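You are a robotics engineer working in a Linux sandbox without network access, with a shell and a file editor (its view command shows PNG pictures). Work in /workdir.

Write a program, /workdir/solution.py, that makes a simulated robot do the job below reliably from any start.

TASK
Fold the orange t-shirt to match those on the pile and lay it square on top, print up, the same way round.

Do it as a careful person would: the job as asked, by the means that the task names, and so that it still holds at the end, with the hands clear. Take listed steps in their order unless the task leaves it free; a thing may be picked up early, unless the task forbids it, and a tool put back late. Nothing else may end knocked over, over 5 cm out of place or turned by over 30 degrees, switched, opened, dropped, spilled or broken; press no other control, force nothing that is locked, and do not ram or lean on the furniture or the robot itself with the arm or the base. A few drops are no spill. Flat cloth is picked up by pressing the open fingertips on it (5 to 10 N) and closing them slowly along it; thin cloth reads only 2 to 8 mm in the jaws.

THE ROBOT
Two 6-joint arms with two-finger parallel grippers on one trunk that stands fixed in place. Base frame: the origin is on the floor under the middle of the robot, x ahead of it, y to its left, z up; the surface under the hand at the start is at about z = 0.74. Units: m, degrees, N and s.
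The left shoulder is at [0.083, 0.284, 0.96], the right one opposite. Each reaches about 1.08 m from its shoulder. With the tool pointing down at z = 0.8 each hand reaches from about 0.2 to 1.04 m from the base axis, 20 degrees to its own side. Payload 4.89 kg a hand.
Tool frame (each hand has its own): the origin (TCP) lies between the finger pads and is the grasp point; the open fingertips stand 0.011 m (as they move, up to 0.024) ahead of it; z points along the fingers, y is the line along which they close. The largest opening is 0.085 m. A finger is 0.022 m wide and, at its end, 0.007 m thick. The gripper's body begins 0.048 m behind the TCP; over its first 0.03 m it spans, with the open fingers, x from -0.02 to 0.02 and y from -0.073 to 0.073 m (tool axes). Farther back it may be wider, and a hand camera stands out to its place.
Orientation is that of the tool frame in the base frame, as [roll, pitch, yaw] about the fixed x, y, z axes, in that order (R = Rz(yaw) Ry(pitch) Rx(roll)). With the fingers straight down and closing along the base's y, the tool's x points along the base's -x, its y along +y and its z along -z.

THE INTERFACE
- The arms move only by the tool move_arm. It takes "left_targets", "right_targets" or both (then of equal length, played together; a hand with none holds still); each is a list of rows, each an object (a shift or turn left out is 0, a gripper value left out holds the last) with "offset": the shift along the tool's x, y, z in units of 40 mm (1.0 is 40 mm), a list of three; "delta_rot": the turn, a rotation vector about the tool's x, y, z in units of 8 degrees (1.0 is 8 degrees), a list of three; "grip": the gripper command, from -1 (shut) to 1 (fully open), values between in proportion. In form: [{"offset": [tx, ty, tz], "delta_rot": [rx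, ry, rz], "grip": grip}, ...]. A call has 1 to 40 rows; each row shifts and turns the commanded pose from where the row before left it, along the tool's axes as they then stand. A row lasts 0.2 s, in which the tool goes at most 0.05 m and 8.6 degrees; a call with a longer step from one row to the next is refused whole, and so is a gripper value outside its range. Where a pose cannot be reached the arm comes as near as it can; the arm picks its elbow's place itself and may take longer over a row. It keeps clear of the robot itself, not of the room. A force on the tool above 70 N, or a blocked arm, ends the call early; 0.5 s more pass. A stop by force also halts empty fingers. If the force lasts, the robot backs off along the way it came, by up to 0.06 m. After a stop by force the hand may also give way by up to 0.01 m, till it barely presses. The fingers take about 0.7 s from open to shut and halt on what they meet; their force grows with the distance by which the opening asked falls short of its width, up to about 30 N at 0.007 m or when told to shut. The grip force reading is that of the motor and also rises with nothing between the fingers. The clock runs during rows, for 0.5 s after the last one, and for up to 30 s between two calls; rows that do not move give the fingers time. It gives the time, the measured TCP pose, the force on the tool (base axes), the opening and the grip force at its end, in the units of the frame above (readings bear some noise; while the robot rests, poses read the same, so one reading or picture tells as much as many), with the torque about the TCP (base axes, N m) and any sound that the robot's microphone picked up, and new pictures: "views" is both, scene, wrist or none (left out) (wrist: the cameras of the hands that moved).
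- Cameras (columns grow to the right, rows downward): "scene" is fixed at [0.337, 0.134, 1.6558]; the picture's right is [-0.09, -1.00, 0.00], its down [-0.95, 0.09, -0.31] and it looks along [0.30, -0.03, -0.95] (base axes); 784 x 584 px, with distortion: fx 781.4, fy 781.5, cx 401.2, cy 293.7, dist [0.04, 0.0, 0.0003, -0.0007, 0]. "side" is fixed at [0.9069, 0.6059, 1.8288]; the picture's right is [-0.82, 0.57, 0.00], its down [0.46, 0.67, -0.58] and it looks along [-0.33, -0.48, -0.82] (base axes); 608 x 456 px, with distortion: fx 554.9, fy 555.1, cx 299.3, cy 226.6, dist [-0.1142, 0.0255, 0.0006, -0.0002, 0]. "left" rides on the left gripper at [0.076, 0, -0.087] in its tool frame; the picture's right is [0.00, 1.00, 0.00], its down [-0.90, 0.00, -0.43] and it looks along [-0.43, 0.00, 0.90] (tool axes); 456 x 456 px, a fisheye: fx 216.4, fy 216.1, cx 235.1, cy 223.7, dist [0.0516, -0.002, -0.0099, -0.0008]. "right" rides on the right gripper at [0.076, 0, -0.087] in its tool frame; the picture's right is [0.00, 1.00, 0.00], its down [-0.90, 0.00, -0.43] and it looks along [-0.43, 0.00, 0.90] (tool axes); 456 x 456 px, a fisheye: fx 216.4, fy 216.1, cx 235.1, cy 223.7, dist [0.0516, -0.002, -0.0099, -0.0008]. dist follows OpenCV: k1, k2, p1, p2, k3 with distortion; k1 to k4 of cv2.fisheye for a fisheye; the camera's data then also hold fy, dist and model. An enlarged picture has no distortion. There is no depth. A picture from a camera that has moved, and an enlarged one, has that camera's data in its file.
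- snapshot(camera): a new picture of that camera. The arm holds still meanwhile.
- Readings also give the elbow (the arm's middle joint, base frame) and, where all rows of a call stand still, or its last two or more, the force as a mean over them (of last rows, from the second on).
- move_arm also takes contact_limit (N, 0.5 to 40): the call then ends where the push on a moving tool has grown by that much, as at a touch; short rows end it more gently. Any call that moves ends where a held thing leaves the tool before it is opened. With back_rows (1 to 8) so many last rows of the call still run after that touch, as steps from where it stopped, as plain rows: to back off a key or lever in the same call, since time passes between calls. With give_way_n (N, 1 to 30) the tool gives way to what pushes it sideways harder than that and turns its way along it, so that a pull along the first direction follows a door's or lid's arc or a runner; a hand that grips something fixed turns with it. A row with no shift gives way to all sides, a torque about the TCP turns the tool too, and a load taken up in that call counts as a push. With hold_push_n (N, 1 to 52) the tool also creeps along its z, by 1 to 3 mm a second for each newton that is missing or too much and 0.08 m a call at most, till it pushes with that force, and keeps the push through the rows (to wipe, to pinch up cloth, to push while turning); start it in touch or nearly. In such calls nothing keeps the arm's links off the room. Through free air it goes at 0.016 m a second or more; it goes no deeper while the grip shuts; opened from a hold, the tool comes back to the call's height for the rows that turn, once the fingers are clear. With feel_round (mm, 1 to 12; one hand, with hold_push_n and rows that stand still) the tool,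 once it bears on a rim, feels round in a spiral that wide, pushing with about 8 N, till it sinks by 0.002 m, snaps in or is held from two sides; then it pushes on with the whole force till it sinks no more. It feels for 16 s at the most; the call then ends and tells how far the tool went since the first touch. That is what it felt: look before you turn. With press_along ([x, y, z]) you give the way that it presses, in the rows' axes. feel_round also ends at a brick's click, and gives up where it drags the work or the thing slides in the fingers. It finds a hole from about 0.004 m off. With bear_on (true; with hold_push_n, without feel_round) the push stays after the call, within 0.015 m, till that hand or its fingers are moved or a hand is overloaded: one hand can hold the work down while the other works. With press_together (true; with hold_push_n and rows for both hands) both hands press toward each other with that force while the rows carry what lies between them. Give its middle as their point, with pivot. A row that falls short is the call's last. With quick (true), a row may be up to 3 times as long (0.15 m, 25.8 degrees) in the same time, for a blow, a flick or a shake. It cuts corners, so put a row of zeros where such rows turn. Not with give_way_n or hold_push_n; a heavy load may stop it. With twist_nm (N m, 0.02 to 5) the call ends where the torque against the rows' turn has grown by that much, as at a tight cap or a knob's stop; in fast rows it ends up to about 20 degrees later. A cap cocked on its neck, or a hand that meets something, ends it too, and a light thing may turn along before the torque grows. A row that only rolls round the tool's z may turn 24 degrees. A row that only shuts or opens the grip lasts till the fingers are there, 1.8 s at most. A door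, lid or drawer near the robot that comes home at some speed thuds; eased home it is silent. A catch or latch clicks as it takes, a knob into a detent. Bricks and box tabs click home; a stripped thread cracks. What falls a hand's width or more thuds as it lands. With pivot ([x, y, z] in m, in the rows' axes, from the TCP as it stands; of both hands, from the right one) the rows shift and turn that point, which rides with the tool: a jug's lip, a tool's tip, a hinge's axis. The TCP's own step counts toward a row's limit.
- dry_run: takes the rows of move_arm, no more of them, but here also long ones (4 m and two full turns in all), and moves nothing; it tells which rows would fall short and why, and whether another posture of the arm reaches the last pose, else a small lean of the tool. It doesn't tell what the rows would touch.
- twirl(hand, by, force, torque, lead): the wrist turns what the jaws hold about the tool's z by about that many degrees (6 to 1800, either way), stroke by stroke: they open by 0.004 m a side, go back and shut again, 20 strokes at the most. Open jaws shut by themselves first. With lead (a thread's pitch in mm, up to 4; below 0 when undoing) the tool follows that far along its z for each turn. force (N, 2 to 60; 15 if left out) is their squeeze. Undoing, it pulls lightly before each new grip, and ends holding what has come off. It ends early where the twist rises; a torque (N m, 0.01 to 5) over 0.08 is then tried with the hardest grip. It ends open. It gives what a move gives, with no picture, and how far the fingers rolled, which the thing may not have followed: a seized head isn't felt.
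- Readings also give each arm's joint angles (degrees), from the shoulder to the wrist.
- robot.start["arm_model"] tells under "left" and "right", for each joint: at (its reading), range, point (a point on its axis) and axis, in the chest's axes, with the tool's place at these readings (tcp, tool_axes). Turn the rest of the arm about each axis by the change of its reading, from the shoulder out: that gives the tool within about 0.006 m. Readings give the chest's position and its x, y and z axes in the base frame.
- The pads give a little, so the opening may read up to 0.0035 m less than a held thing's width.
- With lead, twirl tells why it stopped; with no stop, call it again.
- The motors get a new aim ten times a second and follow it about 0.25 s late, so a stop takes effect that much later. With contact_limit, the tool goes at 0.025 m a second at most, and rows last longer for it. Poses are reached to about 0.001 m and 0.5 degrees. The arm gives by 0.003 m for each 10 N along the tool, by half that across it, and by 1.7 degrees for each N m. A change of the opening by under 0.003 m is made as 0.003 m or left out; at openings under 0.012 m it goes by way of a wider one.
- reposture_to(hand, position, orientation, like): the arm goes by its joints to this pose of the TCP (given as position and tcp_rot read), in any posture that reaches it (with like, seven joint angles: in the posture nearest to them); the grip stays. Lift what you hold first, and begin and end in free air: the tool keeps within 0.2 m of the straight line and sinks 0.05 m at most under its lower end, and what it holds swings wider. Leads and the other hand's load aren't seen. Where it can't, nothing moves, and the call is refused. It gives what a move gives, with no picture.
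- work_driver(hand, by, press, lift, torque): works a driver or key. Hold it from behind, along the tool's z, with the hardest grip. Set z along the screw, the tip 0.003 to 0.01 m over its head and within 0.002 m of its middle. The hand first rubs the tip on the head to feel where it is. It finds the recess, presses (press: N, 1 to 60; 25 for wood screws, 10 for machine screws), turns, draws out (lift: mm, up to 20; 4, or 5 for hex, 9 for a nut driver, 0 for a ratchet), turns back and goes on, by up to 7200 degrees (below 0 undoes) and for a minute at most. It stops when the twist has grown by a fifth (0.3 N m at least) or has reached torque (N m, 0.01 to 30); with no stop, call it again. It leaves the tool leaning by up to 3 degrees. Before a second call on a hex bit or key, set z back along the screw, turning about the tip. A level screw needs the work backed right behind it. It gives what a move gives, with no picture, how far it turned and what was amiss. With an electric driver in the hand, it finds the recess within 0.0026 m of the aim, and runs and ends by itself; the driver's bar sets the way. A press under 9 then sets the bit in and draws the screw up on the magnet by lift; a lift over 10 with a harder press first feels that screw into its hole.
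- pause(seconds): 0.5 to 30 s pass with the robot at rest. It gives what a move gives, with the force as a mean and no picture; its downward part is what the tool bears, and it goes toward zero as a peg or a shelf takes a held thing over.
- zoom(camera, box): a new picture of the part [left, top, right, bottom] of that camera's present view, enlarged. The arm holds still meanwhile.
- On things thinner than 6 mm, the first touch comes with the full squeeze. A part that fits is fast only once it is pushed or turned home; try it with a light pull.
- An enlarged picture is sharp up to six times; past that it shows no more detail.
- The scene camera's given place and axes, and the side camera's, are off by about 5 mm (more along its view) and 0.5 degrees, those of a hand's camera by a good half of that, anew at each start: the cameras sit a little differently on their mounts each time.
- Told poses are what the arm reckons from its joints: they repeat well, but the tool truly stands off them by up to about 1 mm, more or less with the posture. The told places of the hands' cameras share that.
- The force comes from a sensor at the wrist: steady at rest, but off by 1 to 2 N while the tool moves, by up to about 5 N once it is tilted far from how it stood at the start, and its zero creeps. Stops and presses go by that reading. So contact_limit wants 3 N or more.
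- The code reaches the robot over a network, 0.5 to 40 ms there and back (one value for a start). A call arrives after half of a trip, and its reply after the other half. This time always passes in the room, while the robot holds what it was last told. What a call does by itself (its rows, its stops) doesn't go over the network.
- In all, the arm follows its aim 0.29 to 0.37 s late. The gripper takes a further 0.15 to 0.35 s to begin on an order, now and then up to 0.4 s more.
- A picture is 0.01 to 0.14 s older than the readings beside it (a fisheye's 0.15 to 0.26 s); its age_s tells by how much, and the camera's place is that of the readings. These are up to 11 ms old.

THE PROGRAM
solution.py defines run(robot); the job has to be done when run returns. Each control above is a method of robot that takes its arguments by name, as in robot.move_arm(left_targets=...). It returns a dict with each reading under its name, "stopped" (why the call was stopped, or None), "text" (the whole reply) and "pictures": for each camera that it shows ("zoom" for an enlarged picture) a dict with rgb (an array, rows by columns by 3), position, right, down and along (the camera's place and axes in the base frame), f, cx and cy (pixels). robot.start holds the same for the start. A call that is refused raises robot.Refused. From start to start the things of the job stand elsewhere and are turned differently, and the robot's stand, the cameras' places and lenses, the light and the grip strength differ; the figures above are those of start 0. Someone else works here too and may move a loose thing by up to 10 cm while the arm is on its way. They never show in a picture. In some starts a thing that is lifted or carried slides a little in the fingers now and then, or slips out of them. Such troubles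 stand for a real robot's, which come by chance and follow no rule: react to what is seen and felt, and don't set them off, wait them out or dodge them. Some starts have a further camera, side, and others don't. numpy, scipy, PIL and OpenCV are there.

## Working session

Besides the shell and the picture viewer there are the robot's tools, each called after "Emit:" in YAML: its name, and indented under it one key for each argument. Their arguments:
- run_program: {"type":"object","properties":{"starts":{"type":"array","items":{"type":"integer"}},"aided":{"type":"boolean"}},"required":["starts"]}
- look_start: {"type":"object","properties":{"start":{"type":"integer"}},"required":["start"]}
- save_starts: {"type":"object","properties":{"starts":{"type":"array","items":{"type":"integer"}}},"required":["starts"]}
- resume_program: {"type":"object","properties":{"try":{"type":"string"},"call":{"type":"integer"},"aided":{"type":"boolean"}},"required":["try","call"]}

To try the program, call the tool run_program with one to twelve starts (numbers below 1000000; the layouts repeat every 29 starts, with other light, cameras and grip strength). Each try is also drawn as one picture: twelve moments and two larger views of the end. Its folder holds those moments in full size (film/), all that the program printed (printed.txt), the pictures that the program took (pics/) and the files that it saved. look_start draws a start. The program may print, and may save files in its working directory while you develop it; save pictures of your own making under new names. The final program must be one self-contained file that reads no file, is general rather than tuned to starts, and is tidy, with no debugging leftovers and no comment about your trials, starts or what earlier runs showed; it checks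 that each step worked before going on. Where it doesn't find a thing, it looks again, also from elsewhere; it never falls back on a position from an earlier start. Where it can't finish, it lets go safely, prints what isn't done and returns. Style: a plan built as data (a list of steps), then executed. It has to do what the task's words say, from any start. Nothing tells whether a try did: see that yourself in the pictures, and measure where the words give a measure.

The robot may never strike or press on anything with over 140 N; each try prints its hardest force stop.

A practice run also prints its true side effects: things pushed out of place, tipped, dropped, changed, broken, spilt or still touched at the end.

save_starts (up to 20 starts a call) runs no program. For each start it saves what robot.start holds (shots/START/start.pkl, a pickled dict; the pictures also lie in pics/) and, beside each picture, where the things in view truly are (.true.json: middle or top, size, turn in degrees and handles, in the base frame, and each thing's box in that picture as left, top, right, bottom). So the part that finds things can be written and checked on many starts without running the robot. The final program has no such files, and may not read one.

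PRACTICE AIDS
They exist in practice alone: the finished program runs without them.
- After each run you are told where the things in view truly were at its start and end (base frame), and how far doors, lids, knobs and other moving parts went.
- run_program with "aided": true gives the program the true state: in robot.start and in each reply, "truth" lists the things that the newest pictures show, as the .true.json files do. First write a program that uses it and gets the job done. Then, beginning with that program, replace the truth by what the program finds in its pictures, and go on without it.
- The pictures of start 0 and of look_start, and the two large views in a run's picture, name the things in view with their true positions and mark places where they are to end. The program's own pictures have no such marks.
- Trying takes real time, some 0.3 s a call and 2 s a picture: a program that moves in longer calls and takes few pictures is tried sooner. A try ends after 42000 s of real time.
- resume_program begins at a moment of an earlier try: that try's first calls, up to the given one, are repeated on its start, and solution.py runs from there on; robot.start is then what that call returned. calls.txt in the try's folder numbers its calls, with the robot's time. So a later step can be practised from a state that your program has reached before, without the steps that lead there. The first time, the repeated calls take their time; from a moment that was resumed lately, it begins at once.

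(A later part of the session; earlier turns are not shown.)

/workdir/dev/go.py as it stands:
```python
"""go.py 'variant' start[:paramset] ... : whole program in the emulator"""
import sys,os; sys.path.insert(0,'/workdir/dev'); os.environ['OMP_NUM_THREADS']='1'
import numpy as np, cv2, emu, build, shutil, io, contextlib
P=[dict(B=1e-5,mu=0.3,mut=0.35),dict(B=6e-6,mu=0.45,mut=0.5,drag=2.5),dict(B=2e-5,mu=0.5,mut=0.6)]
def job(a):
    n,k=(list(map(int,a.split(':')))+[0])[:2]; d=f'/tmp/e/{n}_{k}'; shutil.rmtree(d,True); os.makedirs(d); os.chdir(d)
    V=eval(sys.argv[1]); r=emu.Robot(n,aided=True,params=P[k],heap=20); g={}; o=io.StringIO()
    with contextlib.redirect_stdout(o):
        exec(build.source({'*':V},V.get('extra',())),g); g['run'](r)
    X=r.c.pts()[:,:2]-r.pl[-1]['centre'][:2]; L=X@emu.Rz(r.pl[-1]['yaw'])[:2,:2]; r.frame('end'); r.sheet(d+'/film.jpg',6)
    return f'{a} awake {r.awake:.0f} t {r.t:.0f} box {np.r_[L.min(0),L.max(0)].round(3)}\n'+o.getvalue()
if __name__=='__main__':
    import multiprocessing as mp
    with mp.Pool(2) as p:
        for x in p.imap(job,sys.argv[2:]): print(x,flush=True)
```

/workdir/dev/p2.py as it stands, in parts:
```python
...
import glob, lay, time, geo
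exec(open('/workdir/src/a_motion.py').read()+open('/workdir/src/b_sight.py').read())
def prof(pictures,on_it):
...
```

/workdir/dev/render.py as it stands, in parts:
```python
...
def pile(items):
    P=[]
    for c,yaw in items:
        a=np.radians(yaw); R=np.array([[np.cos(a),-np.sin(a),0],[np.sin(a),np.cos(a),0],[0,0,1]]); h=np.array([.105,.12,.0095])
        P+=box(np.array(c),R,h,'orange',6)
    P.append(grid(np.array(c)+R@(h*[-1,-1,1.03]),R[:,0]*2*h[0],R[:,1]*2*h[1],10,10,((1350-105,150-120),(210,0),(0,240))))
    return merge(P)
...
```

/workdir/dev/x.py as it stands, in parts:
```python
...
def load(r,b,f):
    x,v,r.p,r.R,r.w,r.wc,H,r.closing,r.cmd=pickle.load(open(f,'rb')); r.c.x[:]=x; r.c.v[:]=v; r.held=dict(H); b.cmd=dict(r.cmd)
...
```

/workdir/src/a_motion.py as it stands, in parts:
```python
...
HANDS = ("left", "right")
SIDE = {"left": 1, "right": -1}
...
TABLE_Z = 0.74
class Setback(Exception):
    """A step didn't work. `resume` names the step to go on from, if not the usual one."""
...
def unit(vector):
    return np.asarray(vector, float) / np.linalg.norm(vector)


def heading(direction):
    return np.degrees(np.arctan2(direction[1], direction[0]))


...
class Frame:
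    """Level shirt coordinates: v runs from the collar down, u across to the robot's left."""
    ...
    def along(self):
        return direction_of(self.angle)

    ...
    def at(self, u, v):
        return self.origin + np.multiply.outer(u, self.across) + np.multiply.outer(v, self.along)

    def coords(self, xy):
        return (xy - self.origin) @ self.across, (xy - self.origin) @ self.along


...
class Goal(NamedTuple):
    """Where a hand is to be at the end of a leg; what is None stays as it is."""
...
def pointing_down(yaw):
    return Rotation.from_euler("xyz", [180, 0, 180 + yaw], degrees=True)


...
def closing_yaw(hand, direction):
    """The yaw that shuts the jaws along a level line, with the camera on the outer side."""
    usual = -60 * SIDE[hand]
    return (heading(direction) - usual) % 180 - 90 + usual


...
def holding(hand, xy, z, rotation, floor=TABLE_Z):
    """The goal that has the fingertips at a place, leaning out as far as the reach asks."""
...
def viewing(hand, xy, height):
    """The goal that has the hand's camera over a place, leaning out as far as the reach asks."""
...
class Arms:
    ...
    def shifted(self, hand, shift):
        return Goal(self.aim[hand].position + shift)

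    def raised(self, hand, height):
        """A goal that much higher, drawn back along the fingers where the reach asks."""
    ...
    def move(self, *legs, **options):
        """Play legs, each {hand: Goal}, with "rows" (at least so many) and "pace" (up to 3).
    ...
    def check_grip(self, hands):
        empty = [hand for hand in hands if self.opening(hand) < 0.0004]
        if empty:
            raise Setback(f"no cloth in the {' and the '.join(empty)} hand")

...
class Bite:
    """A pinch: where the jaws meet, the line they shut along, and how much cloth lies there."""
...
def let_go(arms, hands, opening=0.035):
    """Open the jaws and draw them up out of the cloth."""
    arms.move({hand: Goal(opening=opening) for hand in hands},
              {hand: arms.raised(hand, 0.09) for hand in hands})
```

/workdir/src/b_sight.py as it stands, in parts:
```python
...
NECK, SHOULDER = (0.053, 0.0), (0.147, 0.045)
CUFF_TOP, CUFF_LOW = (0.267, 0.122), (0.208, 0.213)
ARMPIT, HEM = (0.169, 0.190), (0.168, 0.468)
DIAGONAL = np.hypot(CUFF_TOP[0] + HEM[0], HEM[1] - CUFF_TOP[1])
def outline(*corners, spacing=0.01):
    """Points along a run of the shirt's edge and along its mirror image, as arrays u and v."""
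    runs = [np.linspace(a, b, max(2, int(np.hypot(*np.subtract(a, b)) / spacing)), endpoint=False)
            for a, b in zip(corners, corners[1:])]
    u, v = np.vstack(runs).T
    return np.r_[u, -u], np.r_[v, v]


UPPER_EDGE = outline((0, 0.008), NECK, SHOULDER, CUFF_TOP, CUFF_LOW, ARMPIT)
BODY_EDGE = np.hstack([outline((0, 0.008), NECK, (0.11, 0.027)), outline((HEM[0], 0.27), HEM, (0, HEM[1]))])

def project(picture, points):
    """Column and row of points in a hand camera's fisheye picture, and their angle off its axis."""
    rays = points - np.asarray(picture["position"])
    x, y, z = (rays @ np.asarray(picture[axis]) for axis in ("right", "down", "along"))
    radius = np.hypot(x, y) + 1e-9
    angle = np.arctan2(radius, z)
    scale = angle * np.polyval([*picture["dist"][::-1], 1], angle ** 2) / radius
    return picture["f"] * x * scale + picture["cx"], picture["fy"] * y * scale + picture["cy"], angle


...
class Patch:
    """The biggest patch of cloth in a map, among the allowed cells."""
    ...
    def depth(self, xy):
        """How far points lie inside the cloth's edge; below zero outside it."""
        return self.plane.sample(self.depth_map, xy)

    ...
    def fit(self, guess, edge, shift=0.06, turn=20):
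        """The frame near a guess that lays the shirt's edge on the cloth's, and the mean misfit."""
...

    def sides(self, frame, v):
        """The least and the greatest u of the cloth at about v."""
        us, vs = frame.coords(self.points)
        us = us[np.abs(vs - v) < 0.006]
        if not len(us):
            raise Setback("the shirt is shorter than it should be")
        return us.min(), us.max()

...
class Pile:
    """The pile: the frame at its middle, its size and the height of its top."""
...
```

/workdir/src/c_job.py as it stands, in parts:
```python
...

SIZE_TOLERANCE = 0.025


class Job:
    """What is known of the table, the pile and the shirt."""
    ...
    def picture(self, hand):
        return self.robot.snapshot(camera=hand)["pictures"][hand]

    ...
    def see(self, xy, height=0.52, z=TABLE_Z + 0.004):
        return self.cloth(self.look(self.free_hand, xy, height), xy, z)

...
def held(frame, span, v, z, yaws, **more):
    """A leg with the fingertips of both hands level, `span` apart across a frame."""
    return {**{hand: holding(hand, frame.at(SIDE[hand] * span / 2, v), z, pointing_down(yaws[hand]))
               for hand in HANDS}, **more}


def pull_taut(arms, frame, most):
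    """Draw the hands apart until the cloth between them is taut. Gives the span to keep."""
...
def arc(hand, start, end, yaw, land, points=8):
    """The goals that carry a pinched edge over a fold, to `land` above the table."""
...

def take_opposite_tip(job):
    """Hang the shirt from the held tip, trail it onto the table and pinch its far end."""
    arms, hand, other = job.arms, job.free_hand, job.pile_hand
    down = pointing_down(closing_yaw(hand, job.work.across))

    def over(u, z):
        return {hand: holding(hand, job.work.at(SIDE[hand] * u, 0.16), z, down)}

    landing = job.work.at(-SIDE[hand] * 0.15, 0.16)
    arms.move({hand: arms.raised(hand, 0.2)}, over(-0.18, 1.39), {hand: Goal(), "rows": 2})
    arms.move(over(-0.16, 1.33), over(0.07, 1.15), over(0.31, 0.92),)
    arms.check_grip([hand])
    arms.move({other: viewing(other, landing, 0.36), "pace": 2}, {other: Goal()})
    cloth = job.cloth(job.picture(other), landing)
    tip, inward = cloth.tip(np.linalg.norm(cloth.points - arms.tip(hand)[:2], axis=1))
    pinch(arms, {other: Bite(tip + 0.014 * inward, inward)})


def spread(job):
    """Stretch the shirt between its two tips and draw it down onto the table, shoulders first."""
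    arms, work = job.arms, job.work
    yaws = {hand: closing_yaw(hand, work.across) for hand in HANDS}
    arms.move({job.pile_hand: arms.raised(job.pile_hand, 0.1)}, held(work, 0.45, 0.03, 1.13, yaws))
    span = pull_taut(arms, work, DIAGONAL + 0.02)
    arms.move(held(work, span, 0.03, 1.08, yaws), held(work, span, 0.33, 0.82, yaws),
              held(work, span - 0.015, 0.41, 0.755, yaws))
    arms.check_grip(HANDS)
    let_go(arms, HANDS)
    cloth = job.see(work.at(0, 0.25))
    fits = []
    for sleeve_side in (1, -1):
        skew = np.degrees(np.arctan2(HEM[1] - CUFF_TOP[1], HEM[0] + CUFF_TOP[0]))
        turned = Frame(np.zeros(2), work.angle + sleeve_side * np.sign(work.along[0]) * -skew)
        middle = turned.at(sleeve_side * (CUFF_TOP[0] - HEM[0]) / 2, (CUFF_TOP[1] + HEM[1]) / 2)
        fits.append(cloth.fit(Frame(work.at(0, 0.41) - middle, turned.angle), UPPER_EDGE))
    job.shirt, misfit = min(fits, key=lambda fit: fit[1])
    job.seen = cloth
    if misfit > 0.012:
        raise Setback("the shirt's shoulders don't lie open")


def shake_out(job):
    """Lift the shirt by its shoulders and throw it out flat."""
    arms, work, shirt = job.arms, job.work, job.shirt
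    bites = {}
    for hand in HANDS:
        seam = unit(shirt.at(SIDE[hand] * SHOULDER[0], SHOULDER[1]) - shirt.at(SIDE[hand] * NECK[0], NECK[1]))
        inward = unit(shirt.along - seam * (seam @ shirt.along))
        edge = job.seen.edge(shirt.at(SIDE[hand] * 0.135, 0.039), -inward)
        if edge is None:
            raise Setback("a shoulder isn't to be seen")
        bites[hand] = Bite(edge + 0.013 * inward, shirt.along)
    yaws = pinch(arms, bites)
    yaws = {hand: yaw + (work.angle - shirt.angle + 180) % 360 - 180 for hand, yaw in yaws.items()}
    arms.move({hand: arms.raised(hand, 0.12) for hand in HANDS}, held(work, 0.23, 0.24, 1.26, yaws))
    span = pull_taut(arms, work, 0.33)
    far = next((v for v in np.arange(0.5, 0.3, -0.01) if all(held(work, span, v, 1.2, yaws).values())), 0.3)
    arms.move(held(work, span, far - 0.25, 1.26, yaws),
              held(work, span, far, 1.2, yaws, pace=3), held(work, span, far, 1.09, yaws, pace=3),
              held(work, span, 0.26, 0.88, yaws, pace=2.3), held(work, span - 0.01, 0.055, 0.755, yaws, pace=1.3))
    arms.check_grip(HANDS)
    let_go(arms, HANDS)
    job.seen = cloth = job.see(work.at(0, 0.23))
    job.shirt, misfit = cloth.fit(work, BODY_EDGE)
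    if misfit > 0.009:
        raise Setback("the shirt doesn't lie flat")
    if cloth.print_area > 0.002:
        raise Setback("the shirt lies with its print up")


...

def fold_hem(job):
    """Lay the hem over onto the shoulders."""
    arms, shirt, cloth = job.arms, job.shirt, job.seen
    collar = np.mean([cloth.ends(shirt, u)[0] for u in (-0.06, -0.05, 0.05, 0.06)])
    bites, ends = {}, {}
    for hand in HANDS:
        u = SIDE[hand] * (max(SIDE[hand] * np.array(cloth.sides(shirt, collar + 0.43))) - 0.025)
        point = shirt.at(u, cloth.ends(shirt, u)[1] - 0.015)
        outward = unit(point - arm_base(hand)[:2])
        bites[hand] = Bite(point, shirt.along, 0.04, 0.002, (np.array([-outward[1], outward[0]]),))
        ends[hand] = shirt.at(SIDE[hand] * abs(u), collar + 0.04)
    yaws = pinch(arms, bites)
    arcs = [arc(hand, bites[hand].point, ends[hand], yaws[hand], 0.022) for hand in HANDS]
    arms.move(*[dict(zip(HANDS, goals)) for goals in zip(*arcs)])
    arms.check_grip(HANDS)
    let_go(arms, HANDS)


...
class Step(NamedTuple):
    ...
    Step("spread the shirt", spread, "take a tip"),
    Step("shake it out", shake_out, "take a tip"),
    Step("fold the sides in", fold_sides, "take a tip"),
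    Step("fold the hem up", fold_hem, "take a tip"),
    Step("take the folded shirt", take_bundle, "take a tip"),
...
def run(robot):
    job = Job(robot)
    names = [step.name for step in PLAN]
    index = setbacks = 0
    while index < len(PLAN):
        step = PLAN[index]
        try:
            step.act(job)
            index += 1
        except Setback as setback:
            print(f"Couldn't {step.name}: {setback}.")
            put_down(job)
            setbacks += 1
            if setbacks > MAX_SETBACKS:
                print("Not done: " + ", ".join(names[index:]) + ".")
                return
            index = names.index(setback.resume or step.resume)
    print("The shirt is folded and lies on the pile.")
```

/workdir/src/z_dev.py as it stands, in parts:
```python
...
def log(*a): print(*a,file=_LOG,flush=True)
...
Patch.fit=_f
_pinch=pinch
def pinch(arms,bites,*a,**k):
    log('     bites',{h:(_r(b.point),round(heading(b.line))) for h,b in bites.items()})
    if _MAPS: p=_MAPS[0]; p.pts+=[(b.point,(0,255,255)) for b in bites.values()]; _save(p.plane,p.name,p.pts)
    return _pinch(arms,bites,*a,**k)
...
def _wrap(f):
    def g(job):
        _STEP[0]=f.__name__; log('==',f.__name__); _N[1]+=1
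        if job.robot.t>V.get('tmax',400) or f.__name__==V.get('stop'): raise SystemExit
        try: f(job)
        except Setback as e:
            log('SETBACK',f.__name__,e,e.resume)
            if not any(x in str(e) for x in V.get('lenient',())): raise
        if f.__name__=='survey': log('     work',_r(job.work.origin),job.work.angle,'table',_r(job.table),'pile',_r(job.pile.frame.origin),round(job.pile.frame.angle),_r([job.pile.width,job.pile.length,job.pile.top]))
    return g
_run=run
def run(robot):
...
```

View /workdir/view/a.jpg

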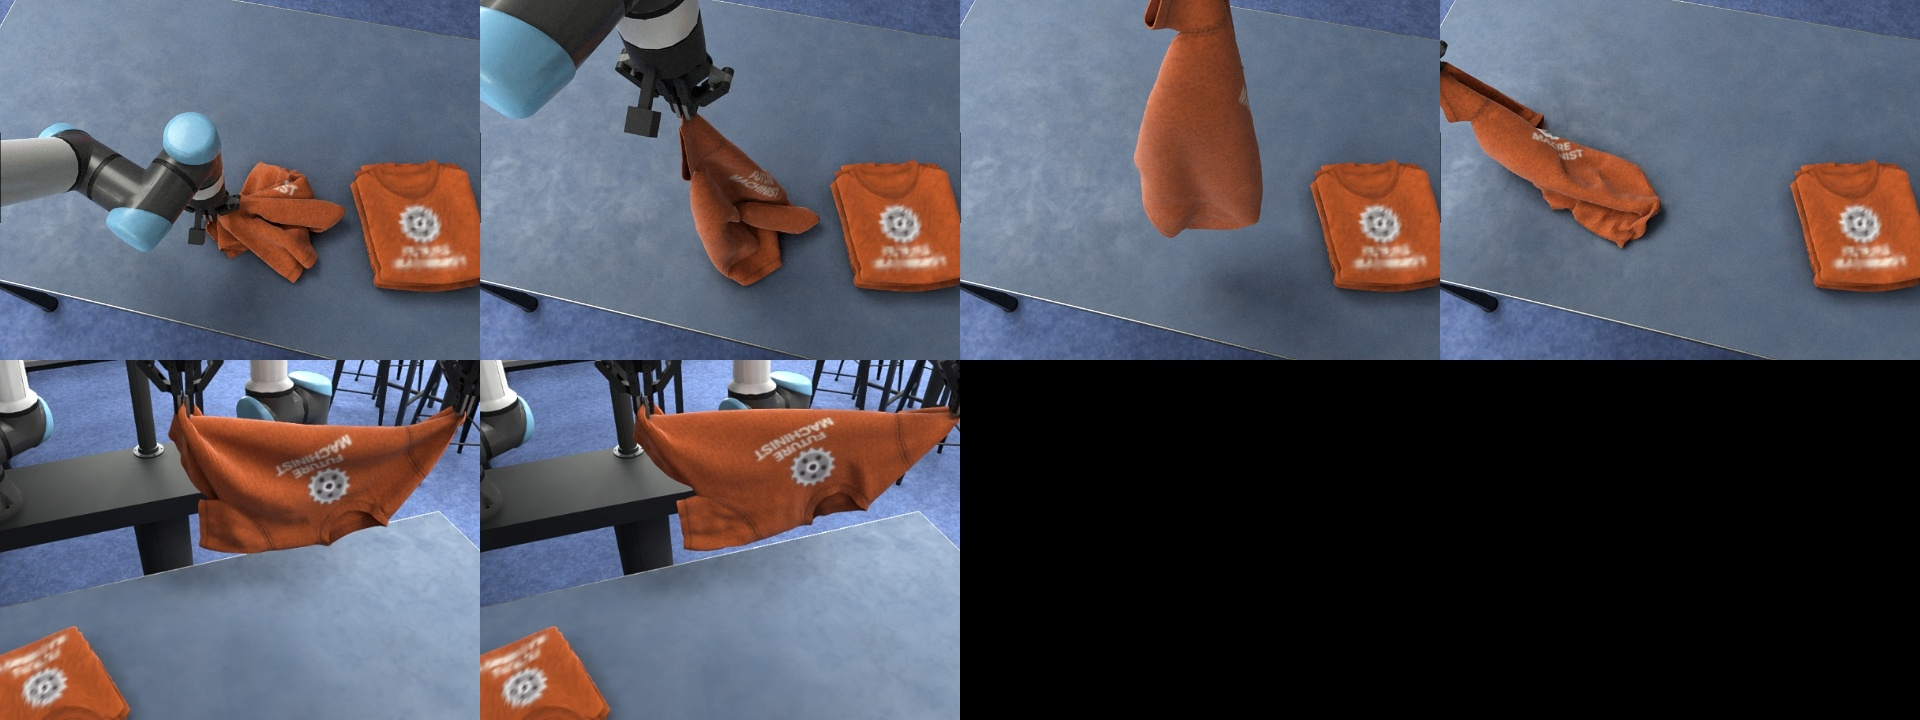

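```bash
cd /workdir; python3 - <<'E'
import cv2,numpy as np,glob
F=[f'/workdir/runs/009_start{n}/pics/{k}.png' for k in ('049_side','065_side','067_side') for n in (5,6,19,28) ]
ims=[cv2.resize(cv2.imread(f),(480,360)) for f in F]
cv2.imwrite('/workdir/view/a.jpg',np.vstack([np.hstack(ims[i:i+4]) for i in range(0,len(ims),4)]))
E
```

```text
(no output)
```

View /workdir/view/a.jpg

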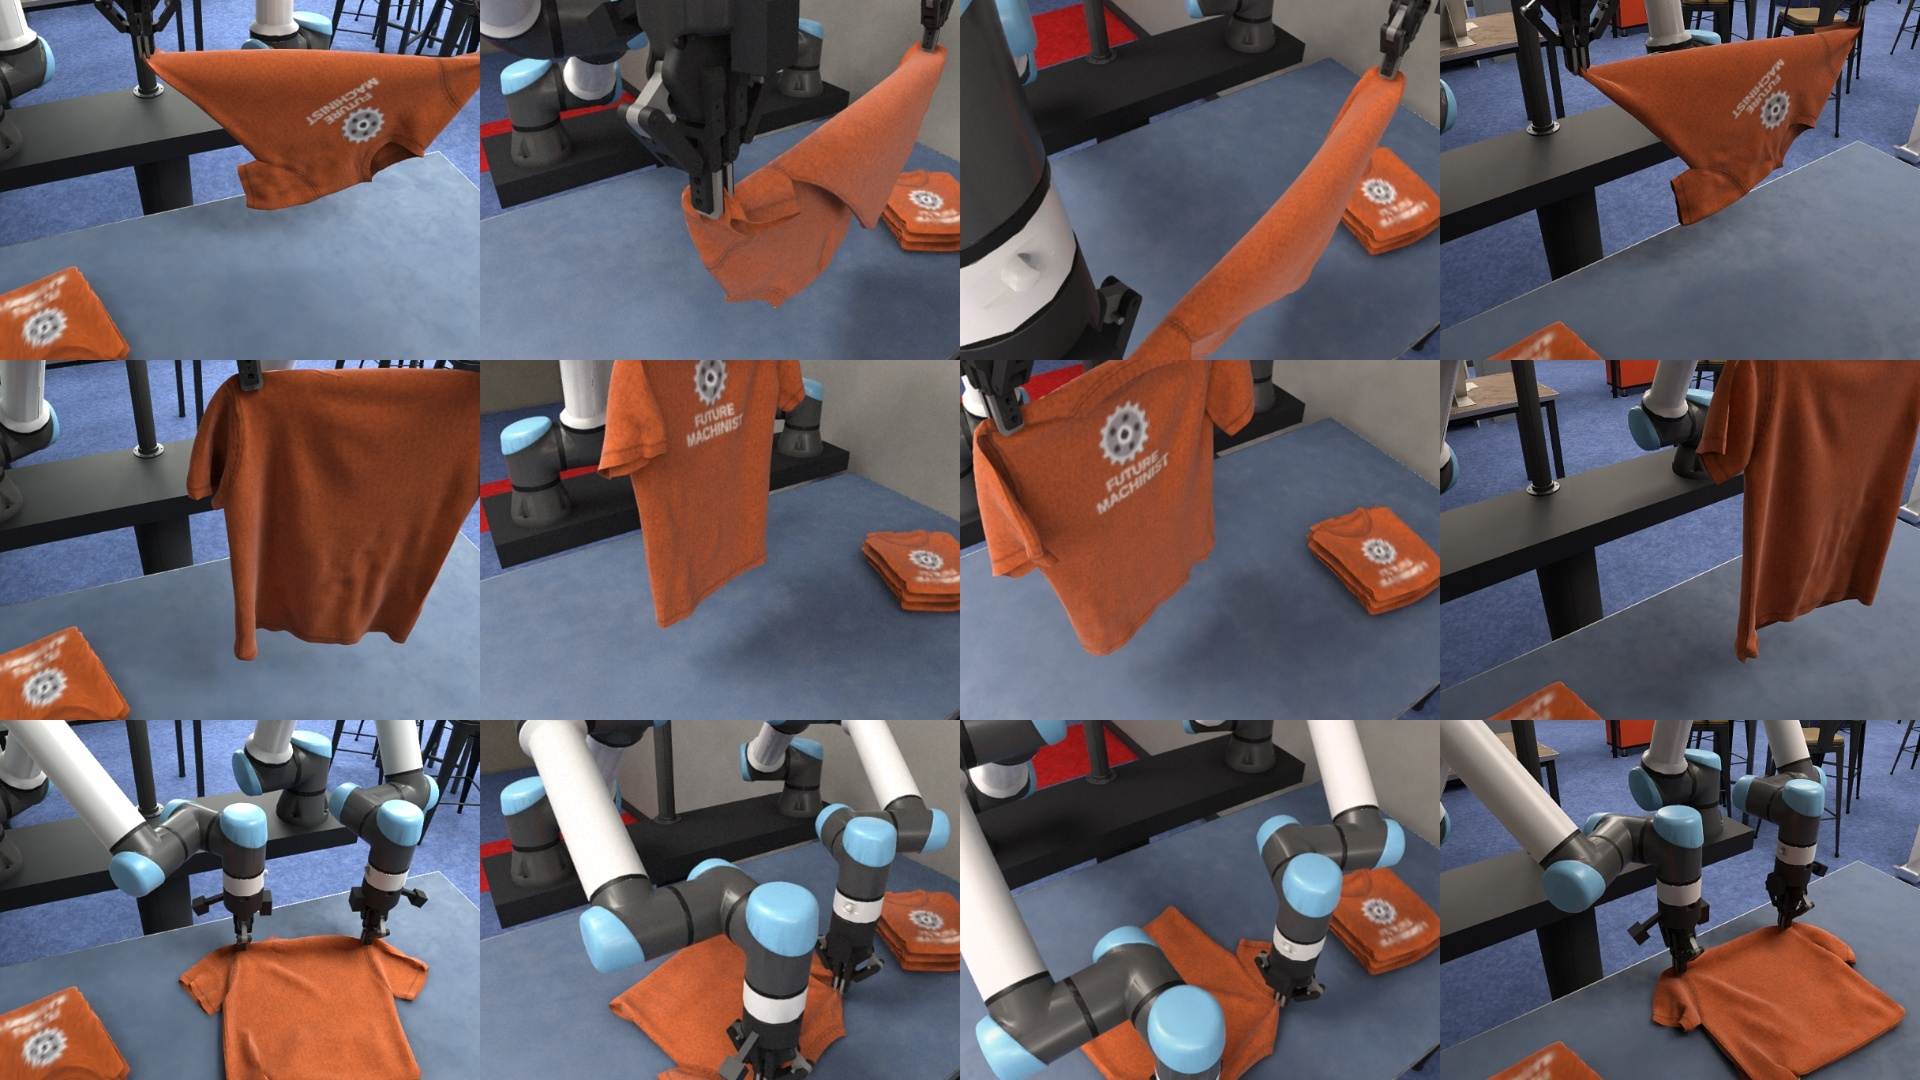

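```bash
cd /workdir; python3 - <<'E'
import cv2,numpy as np,glob
ims=[]
for n in (5,6,19,28):
    f=sorted(glob.glob(f'/workdir/runs/009_start{n}/pics/*_left.png')+glob.glob(f'/workdir/runs/009_start{n}/pics/*_right.png'))[-1]
    im=cv2.imread(f)[20:320,90:390]; ims.append(cv2.resize(im,(480,480),interpolation=cv2.INTER_CUBIC))
for n in (5,6,19,28):
    im=cv2.imread(f'/workdir/runs/009_start{n}/pics/071_side.png'); ims.append(cv2.resize(im[:,76:532],(480,480),interpolation=cv2.INTER_CUBIC))
cv2.imwrite('/workdir/view/a.jpg',np.vstack([np.hstack(ims[i:i+4]) for i in range(0,len(ims),4)]))
E
cat dev/p3.py | head -40; cat dev/lay.py | head -30
```

```text
import sys; sys.path.insert(0,'/workdir/dev')
import glob, lay, time, geo
exec(''.join(open(f'/workdir/src/{f}.py').read() for f in ('a_motion','b_sight','c_job')))
R=sorted(glob.glob('/workdir/runs/00[78]_start*'),key=lambda s:int(s.split('start')[1]))
for r in R:
    n=int(r.split('start')[1]); tee,P,_=lay.layout(n); pics=[geo.load(f'{r}/pics/001_{h}') for h in HANDS]
    g,top=locate_pile(pics); pile=measure_pile(geo.load(glob.glob(r+'/pics/002_*.png')[0][:-4]),g,top); tab=find_table(pics,(g.origin+tee['centre'][:2])/2); tab[1,0]=min(tab[1,0],tab[0,0]+.75)
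    H='left' if g.origin[1]<0 else 'right'; t=time.time(); w=choose_work_frame(tab,pile,H); t=time.time()-t
    j=Job.__new__(Job); j.pile=pile; c=j.cloth(geo.load(f'{r}/pics/001_{H}'),np.array(tee['centre'][:2])); o=c.points-c.middle; tip,inw=c.tip(np.linalg.norm(o,axis=1)+.2*SIDE[H]*o[:,1])
    print(n,w.origin.round(2),w.angle,'pile',round(pile.frame.angle),'clear %.3f'%pile.distance(w.at(*UPPER_EDGE)).min(),'hem',[round(float(np.linalg.norm(w.at(SIDE[h]*.08,.455)-arm_base(h)[:2])),2) for h in HANDS],'neck',[round(float(np.linalg.norm(w.at(SIDE[h]*.08,0)-arm_base(h)[:2])),2) for h in HANDS],'tip err',((tip-tee['own_corners'][3][:2])*1e3).round(),'%.1f'%t)
import json,glob,pickle,numpy as np
def things(n):
    th={}
    for f in sorted(glob.glob(f'/workdir/shots/{n}/pics/*.true.json')):
        for t in json.load(open(f))['things']: th[(t['name'],round(t['centre'][2],2) if 'centre' in t else 0)]=t
    return th
def layout(n):
    th=things(n); tee=[t for k,t in th.items() if k[0]=='orange t-shirt']; pile=sorted([t for k,t in th.items() if k[0].startswith('folded')],key=lambda t:t['centre'][2])
    return (tee[0] if tee else None),pile,[k for k in th if 't-shirt' not in k[0]]
if __name__=='__main__':
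  for n in range(29):
    tee,pile,o=layout(n)
    p=pile[-1]; c=np.array(p['centre'][:2]); a=np.radians(p['yaw']+90); e=np.array([np.cos(a),np.sin(a)]); f=np.array([-e[1],e[0]])
    s=np.sign(c[1]); base=np.array([0.06,-s*0.42])
    lat=f*np.sign(-s*f[1]); near=-e*np.sign(e[0])
    d=lambda q:np.linalg.norm(q-base)
    print(n,'heap',tee['centre'][:2],'tip',tee['own_corners'][3],'pile',p['centre'],'dir %4.0f'%((np.degrees(a)+180)%360-180),'near %.2f far %.2f'%(d(c+near*0.11+lat*0.085),d(c-near*0.11+lat*0.085)),o)
```

View /workdir/view/a.jpg

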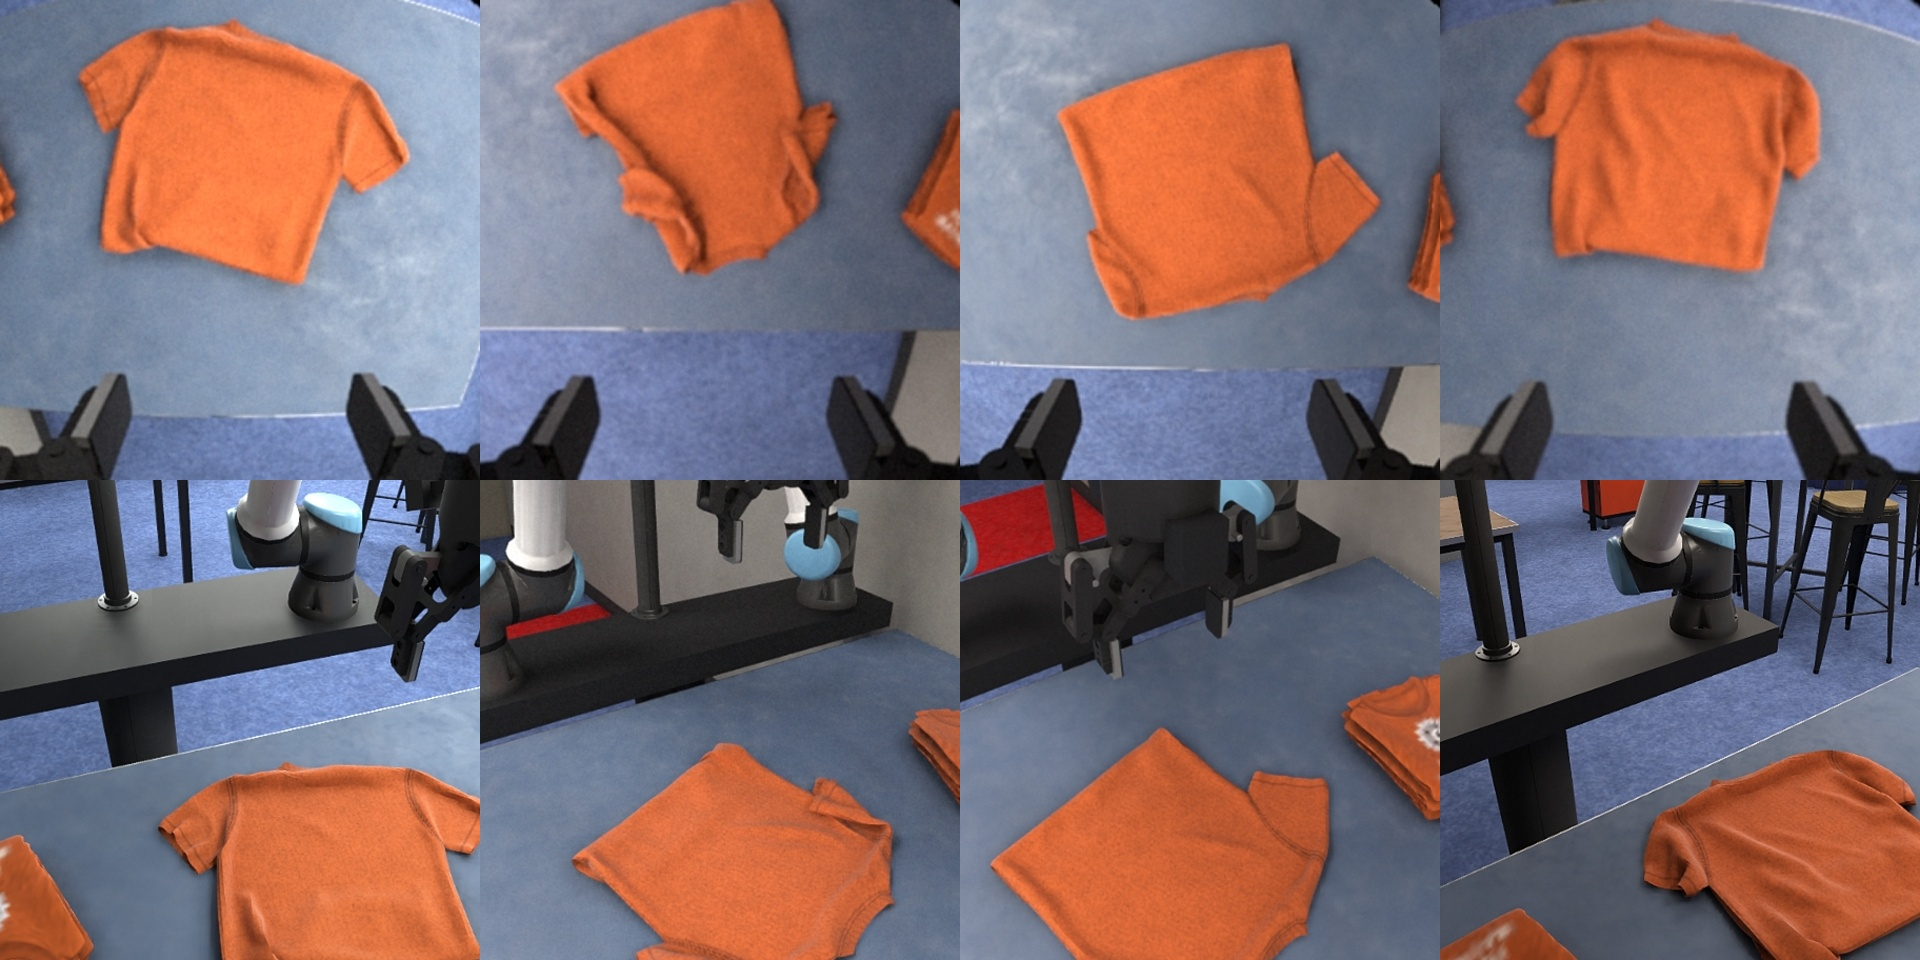

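```bash
cd /workdir; cp -r src dev/src_009; python3 - <<'E'
import re
s=open('src/b_sight.py').read()
a=s.index('UPPER_EDGE = outline'); b=s.index('def project')
s=s[:a]+'''COLLAR_EDGE = outline((0, 0.008), NECK, (0.11, 0.027))
SIDE_EDGE = outline((HEM[0], 0.25), (HEM[0], 0.44))
HEM_EDGE = outline((0.15, HEM[1]), (0, HEM[1]))
SLEEVE_EDGE = outline(SHOULDER, CUFF_TOP, CUFF_LOW, ARMPIT)


def one_side(edge, side):
    return edge[:, side * edge[0] > 0]


'''+s[b:]
s=s.replace("return np.r_[u, -u], np.r_[v, v]","return np.array([np.r_[u, -u], np.r_[v, v]])")
s=s.replace('''    def sides(self, frame, v):''','''    def misfit(self, frame, edge):
        """How far the cloth's edge lies from a piece of the shirt's, on average."""
        return np.abs(self.depth(frame.at(*edge))).mean()

    def sides(self, frame, v):''')
open('src/b_sight.py','w').write(s)

s=open('src/c_job.py').read()
a=s.index('def take_opposite_tip'); b=s.index('def fold_hem')
s=s[:a]+'''def take_opposite_tip(job):
    """Hang the shirt from the held tip, trail it onto the table and pinch its far end."""
    arms, hand, other = job.arms, job.free_hand, job.pile_hand
    down = pointing_down(closing_yaw(hand, job.work.across) + TWIST)

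    def over(u, height):
        return {hand: holding(hand, job.work.at(SIDE[hand] * u, 0.16), TABLE_Z + height, down)}

    landing = job.work.at(-SIDE[hand] * 0.08, 0.16)
    arms.move({hand: arms.raised(hand, 0.2), "pace": 1.5}, {**over(-0.25, 0.62), "pace": 1.5}, {hand: Goal(), "rows": 2})
    arms.move(*[{**over(u, height), "pace": 1.5} for u, height in ((-0.18, 0.565), (0.12, 0.47), (0.36, 0.24))])
    arms.check_grip([hand])
    arms.move({other: viewing(other, landing, 0.36), "pace": 2.5}, {other: Goal()})
    cloth = job.cloth(job.picture(other), landing)
    tip, inward = cloth.tip(np.linalg.norm(cloth.points - arms.tip(hand)[:2], axis=1))
    pinch(arms, {other: Bite(tip + 0.014 * inward, inward)})


def draw_down(arms, frame, span, yaws, start, end, hang):
    """Lay hanging cloth out behind the hands as they go from v = start to v = end, and let go."""
    path = ((0.25, hang - 0.045), (0.93, 0.07), (1, 0.016))
    arms.move(*[held(frame, span - 0.01 * (part == 1), start + part * (end - start), TABLE_Z + height, yaws)
                for part, height in path])
    arms.check_grip(HANDS)
    let_go(arms, HANDS)


def farthest_start(frame, span, z, yaws, wanted):
    return next((v for v in np.arange(wanted, 0.3, -0.01) if all(held(frame, span, v, z, yaws).values())), 0.3)


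def spread(job):
    """Stretch the shirt between its two tips and draw it down onto the table."""
    arms, work = job.arms, job.work
    yaws = {hand: closing_yaw(hand, work.across) for hand in HANDS}
    start, end = (farthest_start(work, 0.52, 1.12, yaws, 0.46), 0.08) if WAY < 0 else (0.03, 0.41)
    arms.move({job.pile_hand: arms.raised(job.pile_hand, 0.1)}, held(work, 0.46, start, 1.12, yaws, pace=1.5))
    span = pull_taut(arms, work, DIAGONAL + 0.02)
    draw_down(arms, work, span, yaws, start, end, 0.35)
    job.ridge = Frame(work.at(0, end), work.angle + (180 if WAY < 0 else 0)), span


def diagonal_fit(cloth, ridge, span, side):
    """The shirt's frame if it lies folded along a ridge from one side's sleeve to the other's hem."""
    skew = np.degrees(np.arctan2(HEM[1] - CUFF_TOP[1], HEM[0] + CUFF_TOP[0]))
    turned = Frame(np.zeros(2), ridge.angle - side * np.sign(ridge.along[0]) * skew)
    guess = Frame(ridge.at(side * span / 2, 0) - turned.at(side * 0.25, 0.125), turned.angle)
    edge = np.hstack([outline((0, 0.008), NECK, SHOULDER, (0.22, 0.092)), one_side(SLEEVE_EDGE, -side)])
    frame, _ = cloth.fit(guess, edge, 0.03, 12)
    return frame, cloth.misfit(frame, edge)


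def find_shoulders(job):
    """See which tips were held. If they were both sleeves, take a sleeve and the opposite hem."""
    ridge, span = job.ridge
    job.seen = cloth = job.see(ridge.at(0, -0.16))
    job.shirt, misfit = min((diagonal_fit(cloth, ridge, span, side) for side in (1, -1)), key=lambda fit: fit[1])
    if misfit < 0.006:
        return
    edge = np.hstack([SIDE_EDGE, HEM_EDGE])
    body, _ = cloth.fit(Frame(ridge.at(0, 0.135), ridge.angle + 180), edge)
    if cloth.misfit(body, edge) > 0.006:
        raise Setback("the shirt's shoulders don't lie open")
    bites = {}
    for hand, (u, v) in ((job.free_hand, (1, 0)), (job.pile_hand, (0.7, 0.7))):
        us, vs = body.coords(cloth.points)
        tip, inward = cloth.tip(SIDE[hand] * u * us + v * vs)
        bites[hand] = Bite(tip + 0.014 * inward, inward)
    pinch(job.arms, bites)
    job.arms.move({hand: job.arms.raised(hand, 0.1) for hand in HANDS})
    return "spread the shirt"


def lay_flat(job):
    """Lift the shirt by its shoulders and draw it down flat, hem first."""
    arms, work, shirt = job.arms, job.work, job.shirt
    bites = {}
    for hand in HANDS:
        inward = unit(shirt.along - SIDE[hand] * 0.55 * shirt.across)
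        v = np.interp(HOLD_U, *zip(NECK, SHOULDER, CUFF_TOP))
        edge = job.seen.edge(shirt.at(SIDE[hand] * HOLD_U, v), -inward)
        if edge is None:
            raise Setback("a shoulder isn't to be seen")
        bites[hand] = Bite(edge + 0.013 * inward, shirt.along)
    yaws = pinch(arms, bites)
    yaws = {hand: yaw + (work.angle - shirt.angle + 90) % 180 - 90 for hand, yaw in yaws.items()}
    span = np.linalg.norm(bites["left"].point - bites["right"].point)
    hang = HEM[1] - v - 0.005
    start = farthest_start(work, span, TABLE_Z + hang + 0.03, yaws, HEM[1] + 0.09)
    arms.move({hand: arms.raised(hand, 0.15) for hand in HANDS},
              held(work, span - 0.025, start, TABLE_Z + hang + 0.05, yaws, pace=1.3))
    span = pull_taut(arms, work, span + 0.06)
    draw_down(arms, work, span, yaws, start, v + 0.012, hang)


def check_flat(job):
    """See that the body lies flat with its print down."""
    job.seen = cloth = job.see(job.work.at(0, 0.23))
    job.shirt, _ = cloth.fit(job.work, np.hstack([COLLAR_EDGE, SIDE_EDGE, HEM_EDGE]))
    if cloth.print_area > 0.002:
        raise Setback("the shirt lies with its print up")
    if max(cloth.misfit(job.shirt, edge) for edge in (COLLAR_EDGE, SIDE_EDGE, HEM_EDGE)) > 0.012:
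        raise Setback("the shirt doesn't lie flat")


def open_sleeves(job):
    """Draw out a sleeve that lies bunched."""
    arms, shirt, cloth = job.arms, job.shirt, job.seen
    us, vs = shirt.coords(cloth.points)
    bites, ends = {}, {}
    for hand in HANDS:
        if cloth.misfit(shirt, one_side(SLEEVE_EDGE, SIDE[hand])) > 0.012:
            tip, inward = cloth.tip(np.where(vs < 0.24, SIDE[hand] * us + 0.15 * vs, -1))
            bites[hand], ends[hand] = Bite(tip + 0.012 * inward, inward), shirt.at(SIDE[hand] * 0.245, 0.128)
    if not bites:
        return
    job.pulls += 1
    if job.pulls > 2:
        raise Setback("a sleeve doesn't lie open")
    yaws = pinch(arms, bites)
    arms.move(*[{hand: holding(hand, bites[hand].point + part * (ends[hand] - bites[hand].point), TABLE_Z + height,
                               pointing_down(yaws[hand])) for hand in bites}
                for part, height in ((0.3, 0.04), (0.8, 0.04), (1, 0.014))])
    let_go(arms, bites)
    return "see that it lies flat"


def fold_in(job, bites, width, land):
    """Pinch the cloth at both sides and carry each over to its mirror image in the side's crease."""
    arms, shirt = job.arms, job.shirt
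    yaws = pinch(arms, bites)
    for hand, bite in bites.items():
        u, v = shirt.coords(bite.point)
        legs = [{hand: goal} for goal in arc(hand, bite.point, shirt.at(SIDE[hand] * width - u, v), yaws[hand], land)]
        arms.move(*legs)
        arms.check_grip([hand])
        arms.move({hand: Goal(opening=0.035)}, {hand: arms.raised(hand, 0.09)},
                  {hand: arms.shifted(hand, np.append(SIDE[hand] * 0.24 * shirt.across, 0.14)), "pace": 2})
    job.seen = job.see(shirt.at(0, 0.23), z=TABLE_Z + 0.008)


def fold_sleeves(job):
    """Draw each sleeve over to the middle, so that its side of the shirt folds in behind it."""
    shirt = job.shirt
    bites = {}
    for hand in HANDS:
        u = max(SIDE[hand] * np.array(job.seen.sides(shirt, SLEEVE_V))) - 0.015
        bites[hand] = Bite(shirt.at(SIDE[hand] * u, SLEEVE_V), shirt.across)
    fold_in(job, bites, job.pile.width + 0.015, 0.014)


def fold_corners(job):
    """Fold in the hem's corners where they haven't followed the sleeves."""
    shirt = job.shirt
    bites = {}
    for hand in HANDS:
        u = max(SIDE[hand] * np.array(job.seen.sides(shirt, 0.425)))
        if u > job.pile.width / 2 + 0.02:
            bites[hand] = Bite(shirt.at(SIDE[hand] * (u - 0.011), 0.425), shirt.across)
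    if bites:
        fold_in(job, bites, job.pile.width + 0.005, 0.012)
    vs = np.linspace(0.07, 0.42, 8)
    sides = np.array([job.seen.sides(shirt, v) for v in vs])
    slope, offset = np.polyfit(vs, sides.mean(axis=1), 1)
    job.shirt = Frame(shirt.at(offset, 0), heading(shirt.along + slope * shirt.across))
    if np.max(np.abs(np.ptp(sides, axis=1) - job.pile.width)) > 0.045:
        raise Setback("the sides aren't folded in evenly")


'''+s[b:]
s=s.replace('''    Step("shake it out", shake_out, "take a tip"),
    Step("fold the sides in", fold_sides, "take a tip"),
''','''    Step("find its shoulders", find_shoulders, "take a tip"),
    Step("lay it flat", lay_flat, "take a tip"),
    Step("see that it lies flat", check_flat, "lay it flat"),
    Step("open the sleeves", open_sleeves, "lay it flat"),
    Step("fold the sleeves in", fold_sleeves, "take a tip"),
    Step("fold the corners in", fold_corners, "take a tip"),
''')
s=s.replace('''            step.act(job)
            index += 1
''','''            again = step.act(job)
            index = names.index(again) if again else index + 1
''')
s=s.replace("SIZE_TOLERANCE = 0.025\n","SIZE_TOLERANCE = 0.025\nTWIST, WAY, HOLD_U, SLEEVE_V = 0, -1, 0.165, 0.185\n")
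s=s.replace("    arms, work, shirt = job.arms, job.work, job.shirt\n    bites = {}\n","    arms, work, shirt = job.arms, job.work, job.shirt\n    job.pulls = 0\n    bites = {}\n")
open('src/c_job.py','w').write(s)
s=open('src/z_dev.py').read()
s=s.replace("        try: f(job)\n","        try: r=f(job)\n").replace("raise\n        if f.__name__=='survey'","raise\n            r=None\n        if f.__name__=='survey'").replace("job.pile.top]))\n","job.pile.top]))\n        return r\n")
s=s.replace("_pinch=pinch\n","""_mis=Patch.misfit
def _m(self,fr,edge):
    m=_mis(self,fr,edge); log('     misfit %.4f n=%d'%(m,edge.shape[1])); return m
Patch.misfit=_m
_pinch=pinch
""")
open('src/z_dev.py','w').write(s)
E
cat > dev/p4.py <<'E'
import sys; sys.path.insert(0,'/workdir/dev')
import glob, geo, re
exec(''.join(open(f'/workdir/src/{f}.py').read() for f in ('a_motion','b_sight','c_job')))
for r in sorted(glob.glob('/workdir/runs/009_start*')):
    L=open(r+'/log.txt').read(); m=re.search(r'work (\[.*?\]) (\S+) table .* pile (\[.*?\]) (\S+) (\[.*\])',L); work=Frame(np.array(eval(m[1])),float(m[2])); pile=Pile(Frame(np.array(eval(m[3])),float(m[4])),*eval(m[5]))
    for f in sorted(glob.glob(r+'/m*_spread.png')):
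        k=int(f.split('/m')[-1][:3]); P=[p for p in sorted(glob.glob(r+'/pics/*_left.png')+glob.glob(r+'/pics/*_right.png')) if k<=int(p.split('/')[-1][:3])<=k+2][0]
        j=Job.__new__(Job); j.pile=pile; c=j.cloth(geo.load(P[:-4]),work.at(0,.25))
        pre=L[:L.index(f'#{k} snapshot')]; t=re.findall(r'L (\[.*?\]) F.* R (\[.*?\]) F',pre)[-3]; span=np.linalg.norm(np.subtract(eval(t[0]),eval(t[1])))+.015
        ridge=Frame(work.at(0,.41),work.angle); edge=np.hstack([SIDE_EDGE, HEM_EDGE]); body,_=c.fit(Frame(ridge.at(0,.135),ridge.angle+180),edge)
        print(r.split('start')[1],k,'span %.3f'%span,[round(diagonal_fit(c,ridge,span,s)[1],4) for s in (1,-1)],'T %.4f'%c.misfit(body,edge))
E
python3 dev/p4.py
```

```text
0 31 span 0.498 [np.float64(0.0509), np.float64(0.0689)] T 0.0203
0 70 span 0.527 [np.float64(0.1173), np.float64(0.0788)] T 0.0743
13 29 span 0.491 [np.float64(0.0262), np.float64(0.0568)] T 0.0298
14 31 span 0.489 [np.float64(0.0521), np.float64(0.0575)] T 0.0321
16 31 span 0.490 [np.float64(0.0434), np.float64(0.0268)] T 0.0248
19 29 span 0.508 [np.float64(0.0313), np.float64(0.051)] T 0.0476
19 54 span 0.536 [np.float64(0.0424), np.float64(0.0032)] T 0.0161
24 29 span 0.529 [np.float64(0.0152), np.float64(0.0153)] T 0.0036
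24 70 span 0.564 [np.float64(0.0562), np.float64(0.0173)] T 0.0143
26 29 span 0.499 [np.float64(0.0318), np.float64(0.0189)] T 0.0218
28 29 span 0.483 [np.float64(0.0554), np.float64(0.0289)] T 0.0269
28 54 span 0.556 [np.float64(0.0042), np.float64(0.0364)] T 0.0166
4 29 span 0.507 [np.float64(0.0163), np.float64(0.0146)] T 0.0030
5 29 span 0.506 [np.float64(0.0478), np.float64(0.0345)] T 0.0525
5 54 span 0.567 [np.float64(0.0043), np.float64(0.0461)] T 0.0190
6 29 span 0.492 [np.float64(0.051), np.float64(0.0586)] T 0.0593
6 54 span 0.542 [np.float64(0.0417), np.float64(0.004)] T 0.0153
9 29 span 0.498 [np.float64(0.0359), np.float64(0.0145)] T 0.0044
9 54 span 0.510 [np.float64(0.05), np.float64(0.0233)] T 0.0235
```

```bash
cd /workdir; sed -i 's/if misfit < 0.006:/if misfit < 0.008:/; s/cloth.misfit(body, edge) > 0.006/cloth.misfit(body, edge) > 0.008/' src/c_job.py; time python3 dev/go.py "dict(setbacks=1,extra=('v1',),tmax=190)" 4:1 6:1; grep -v '^#\|tee' /tmp/e/4_1/log.txt | cut -c1-150 | head -70
```

```text
4:1 awake 46 t 65 box [-0.718 -0.091 -0.287  0.3  ]
Couldn't find its shoulders: the shirt's shoulders don't lie open.
  !! call 26 t=49.4 right out of reach by 0.002 at [0.57 0.34 0.87]
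  !! call 27 t=49.5 right out of reach by 0.002 at [0.57 0.34 0.87]
Couldn't find its shoulders: the shirt's shoulders don't lie open.
Not done: find its shoulders, lay it flat, see that it lies flat, open the sleeves, fold the sleeves in, fold the corners in, fold the hem up, take the folded shirt, lay it on the pile, check the pile.

6:1 awake 46 t 66 box [-0.542 -0.456 -0.136 -0.063]
Couldn't find its shoulders: the shirt's shoulders don't lie open.
Couldn't find its shoulders: the shirt's shoulders don't lie open.
Not done: find its shoulders, lay it flat, see that it lies flat, open the sleeves, fold the sleeves in, fold the corners in, fold the hem up, take the folded shirt, lay it on the pile, check the pile.

variant {'setbacks': 1, 'extra': ('v1',), 'tmax': 190}
== survey
     area 0.0630 print 0.0000 [0.598, 0.01]
     work [0.42, 0.24] -20 table [[0.345, -0.65], [1.077, 0.742]] pile [0.537, -0.307] 191 [0.218, 0.245, 0.812]
== take_tip
     area 0.0612 print 0.0000 [0.597, 0.015]
     bites {'left': ([0.62, 0.207], -94)}
== take_opposite_tip
     area 0.0503 print 0.0000 [0.688, 0.39]
     bites {'right': ([0.713, 0.204], 65)}
== spread
== find_shoulders
     area 0.1070 print 0.0050 [0.514, 0.134]
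     fit [0.79, 0.282] 198 -> [0.749, 0.256] 181.2 misfit 0.0118
     misfit 0.0488 n=74
     fit [0.677, -0.03] 122 -> [0.613, -0.009] 103.7 misfit 0.0130
     misfit 0.0613 n=74
     fit [0.368, 0.259] 340 -> [0.279, 0.227] 350.2 misfit 0.0113
     misfit 0.0381 n=68
SETBACK find_shoulders the shirt's shoulders don't lie open None
== take_tip
     area 0.1062 print 0.0051 [0.515, 0.133]
     bites {'left': ([0.528, 0.367], -81)}
== take_opposite_tip
     area 0.0382 print 0.0000 [0.645, 0.448]
     bites {'right': ([0.574, 0.338], 63)}
== spread
== find_shoulders
     area 0.1031 print 0.0030 [0.553, 0.191]
     fit [0.78, 0.253] 198 -> [0.738, 0.201] 187.8 misfit 0.0100
     misfit 0.0451 n=74
     fit [0.687, -0.001] 122 -> [0.651, 0.046] 130.3 misfit 0.0123
     misfit 0.0272 n=74
     fit [0.368, 0.259] 340 -> [0.334, 0.372] 325.4 misfit 0.0119
     misfit 0.0337 n=68
SETBACK find_shoulders the shirt's shoulders don't lie open None
real	1m23.677s
user	2m40.879s
sys	0m0.443s
```

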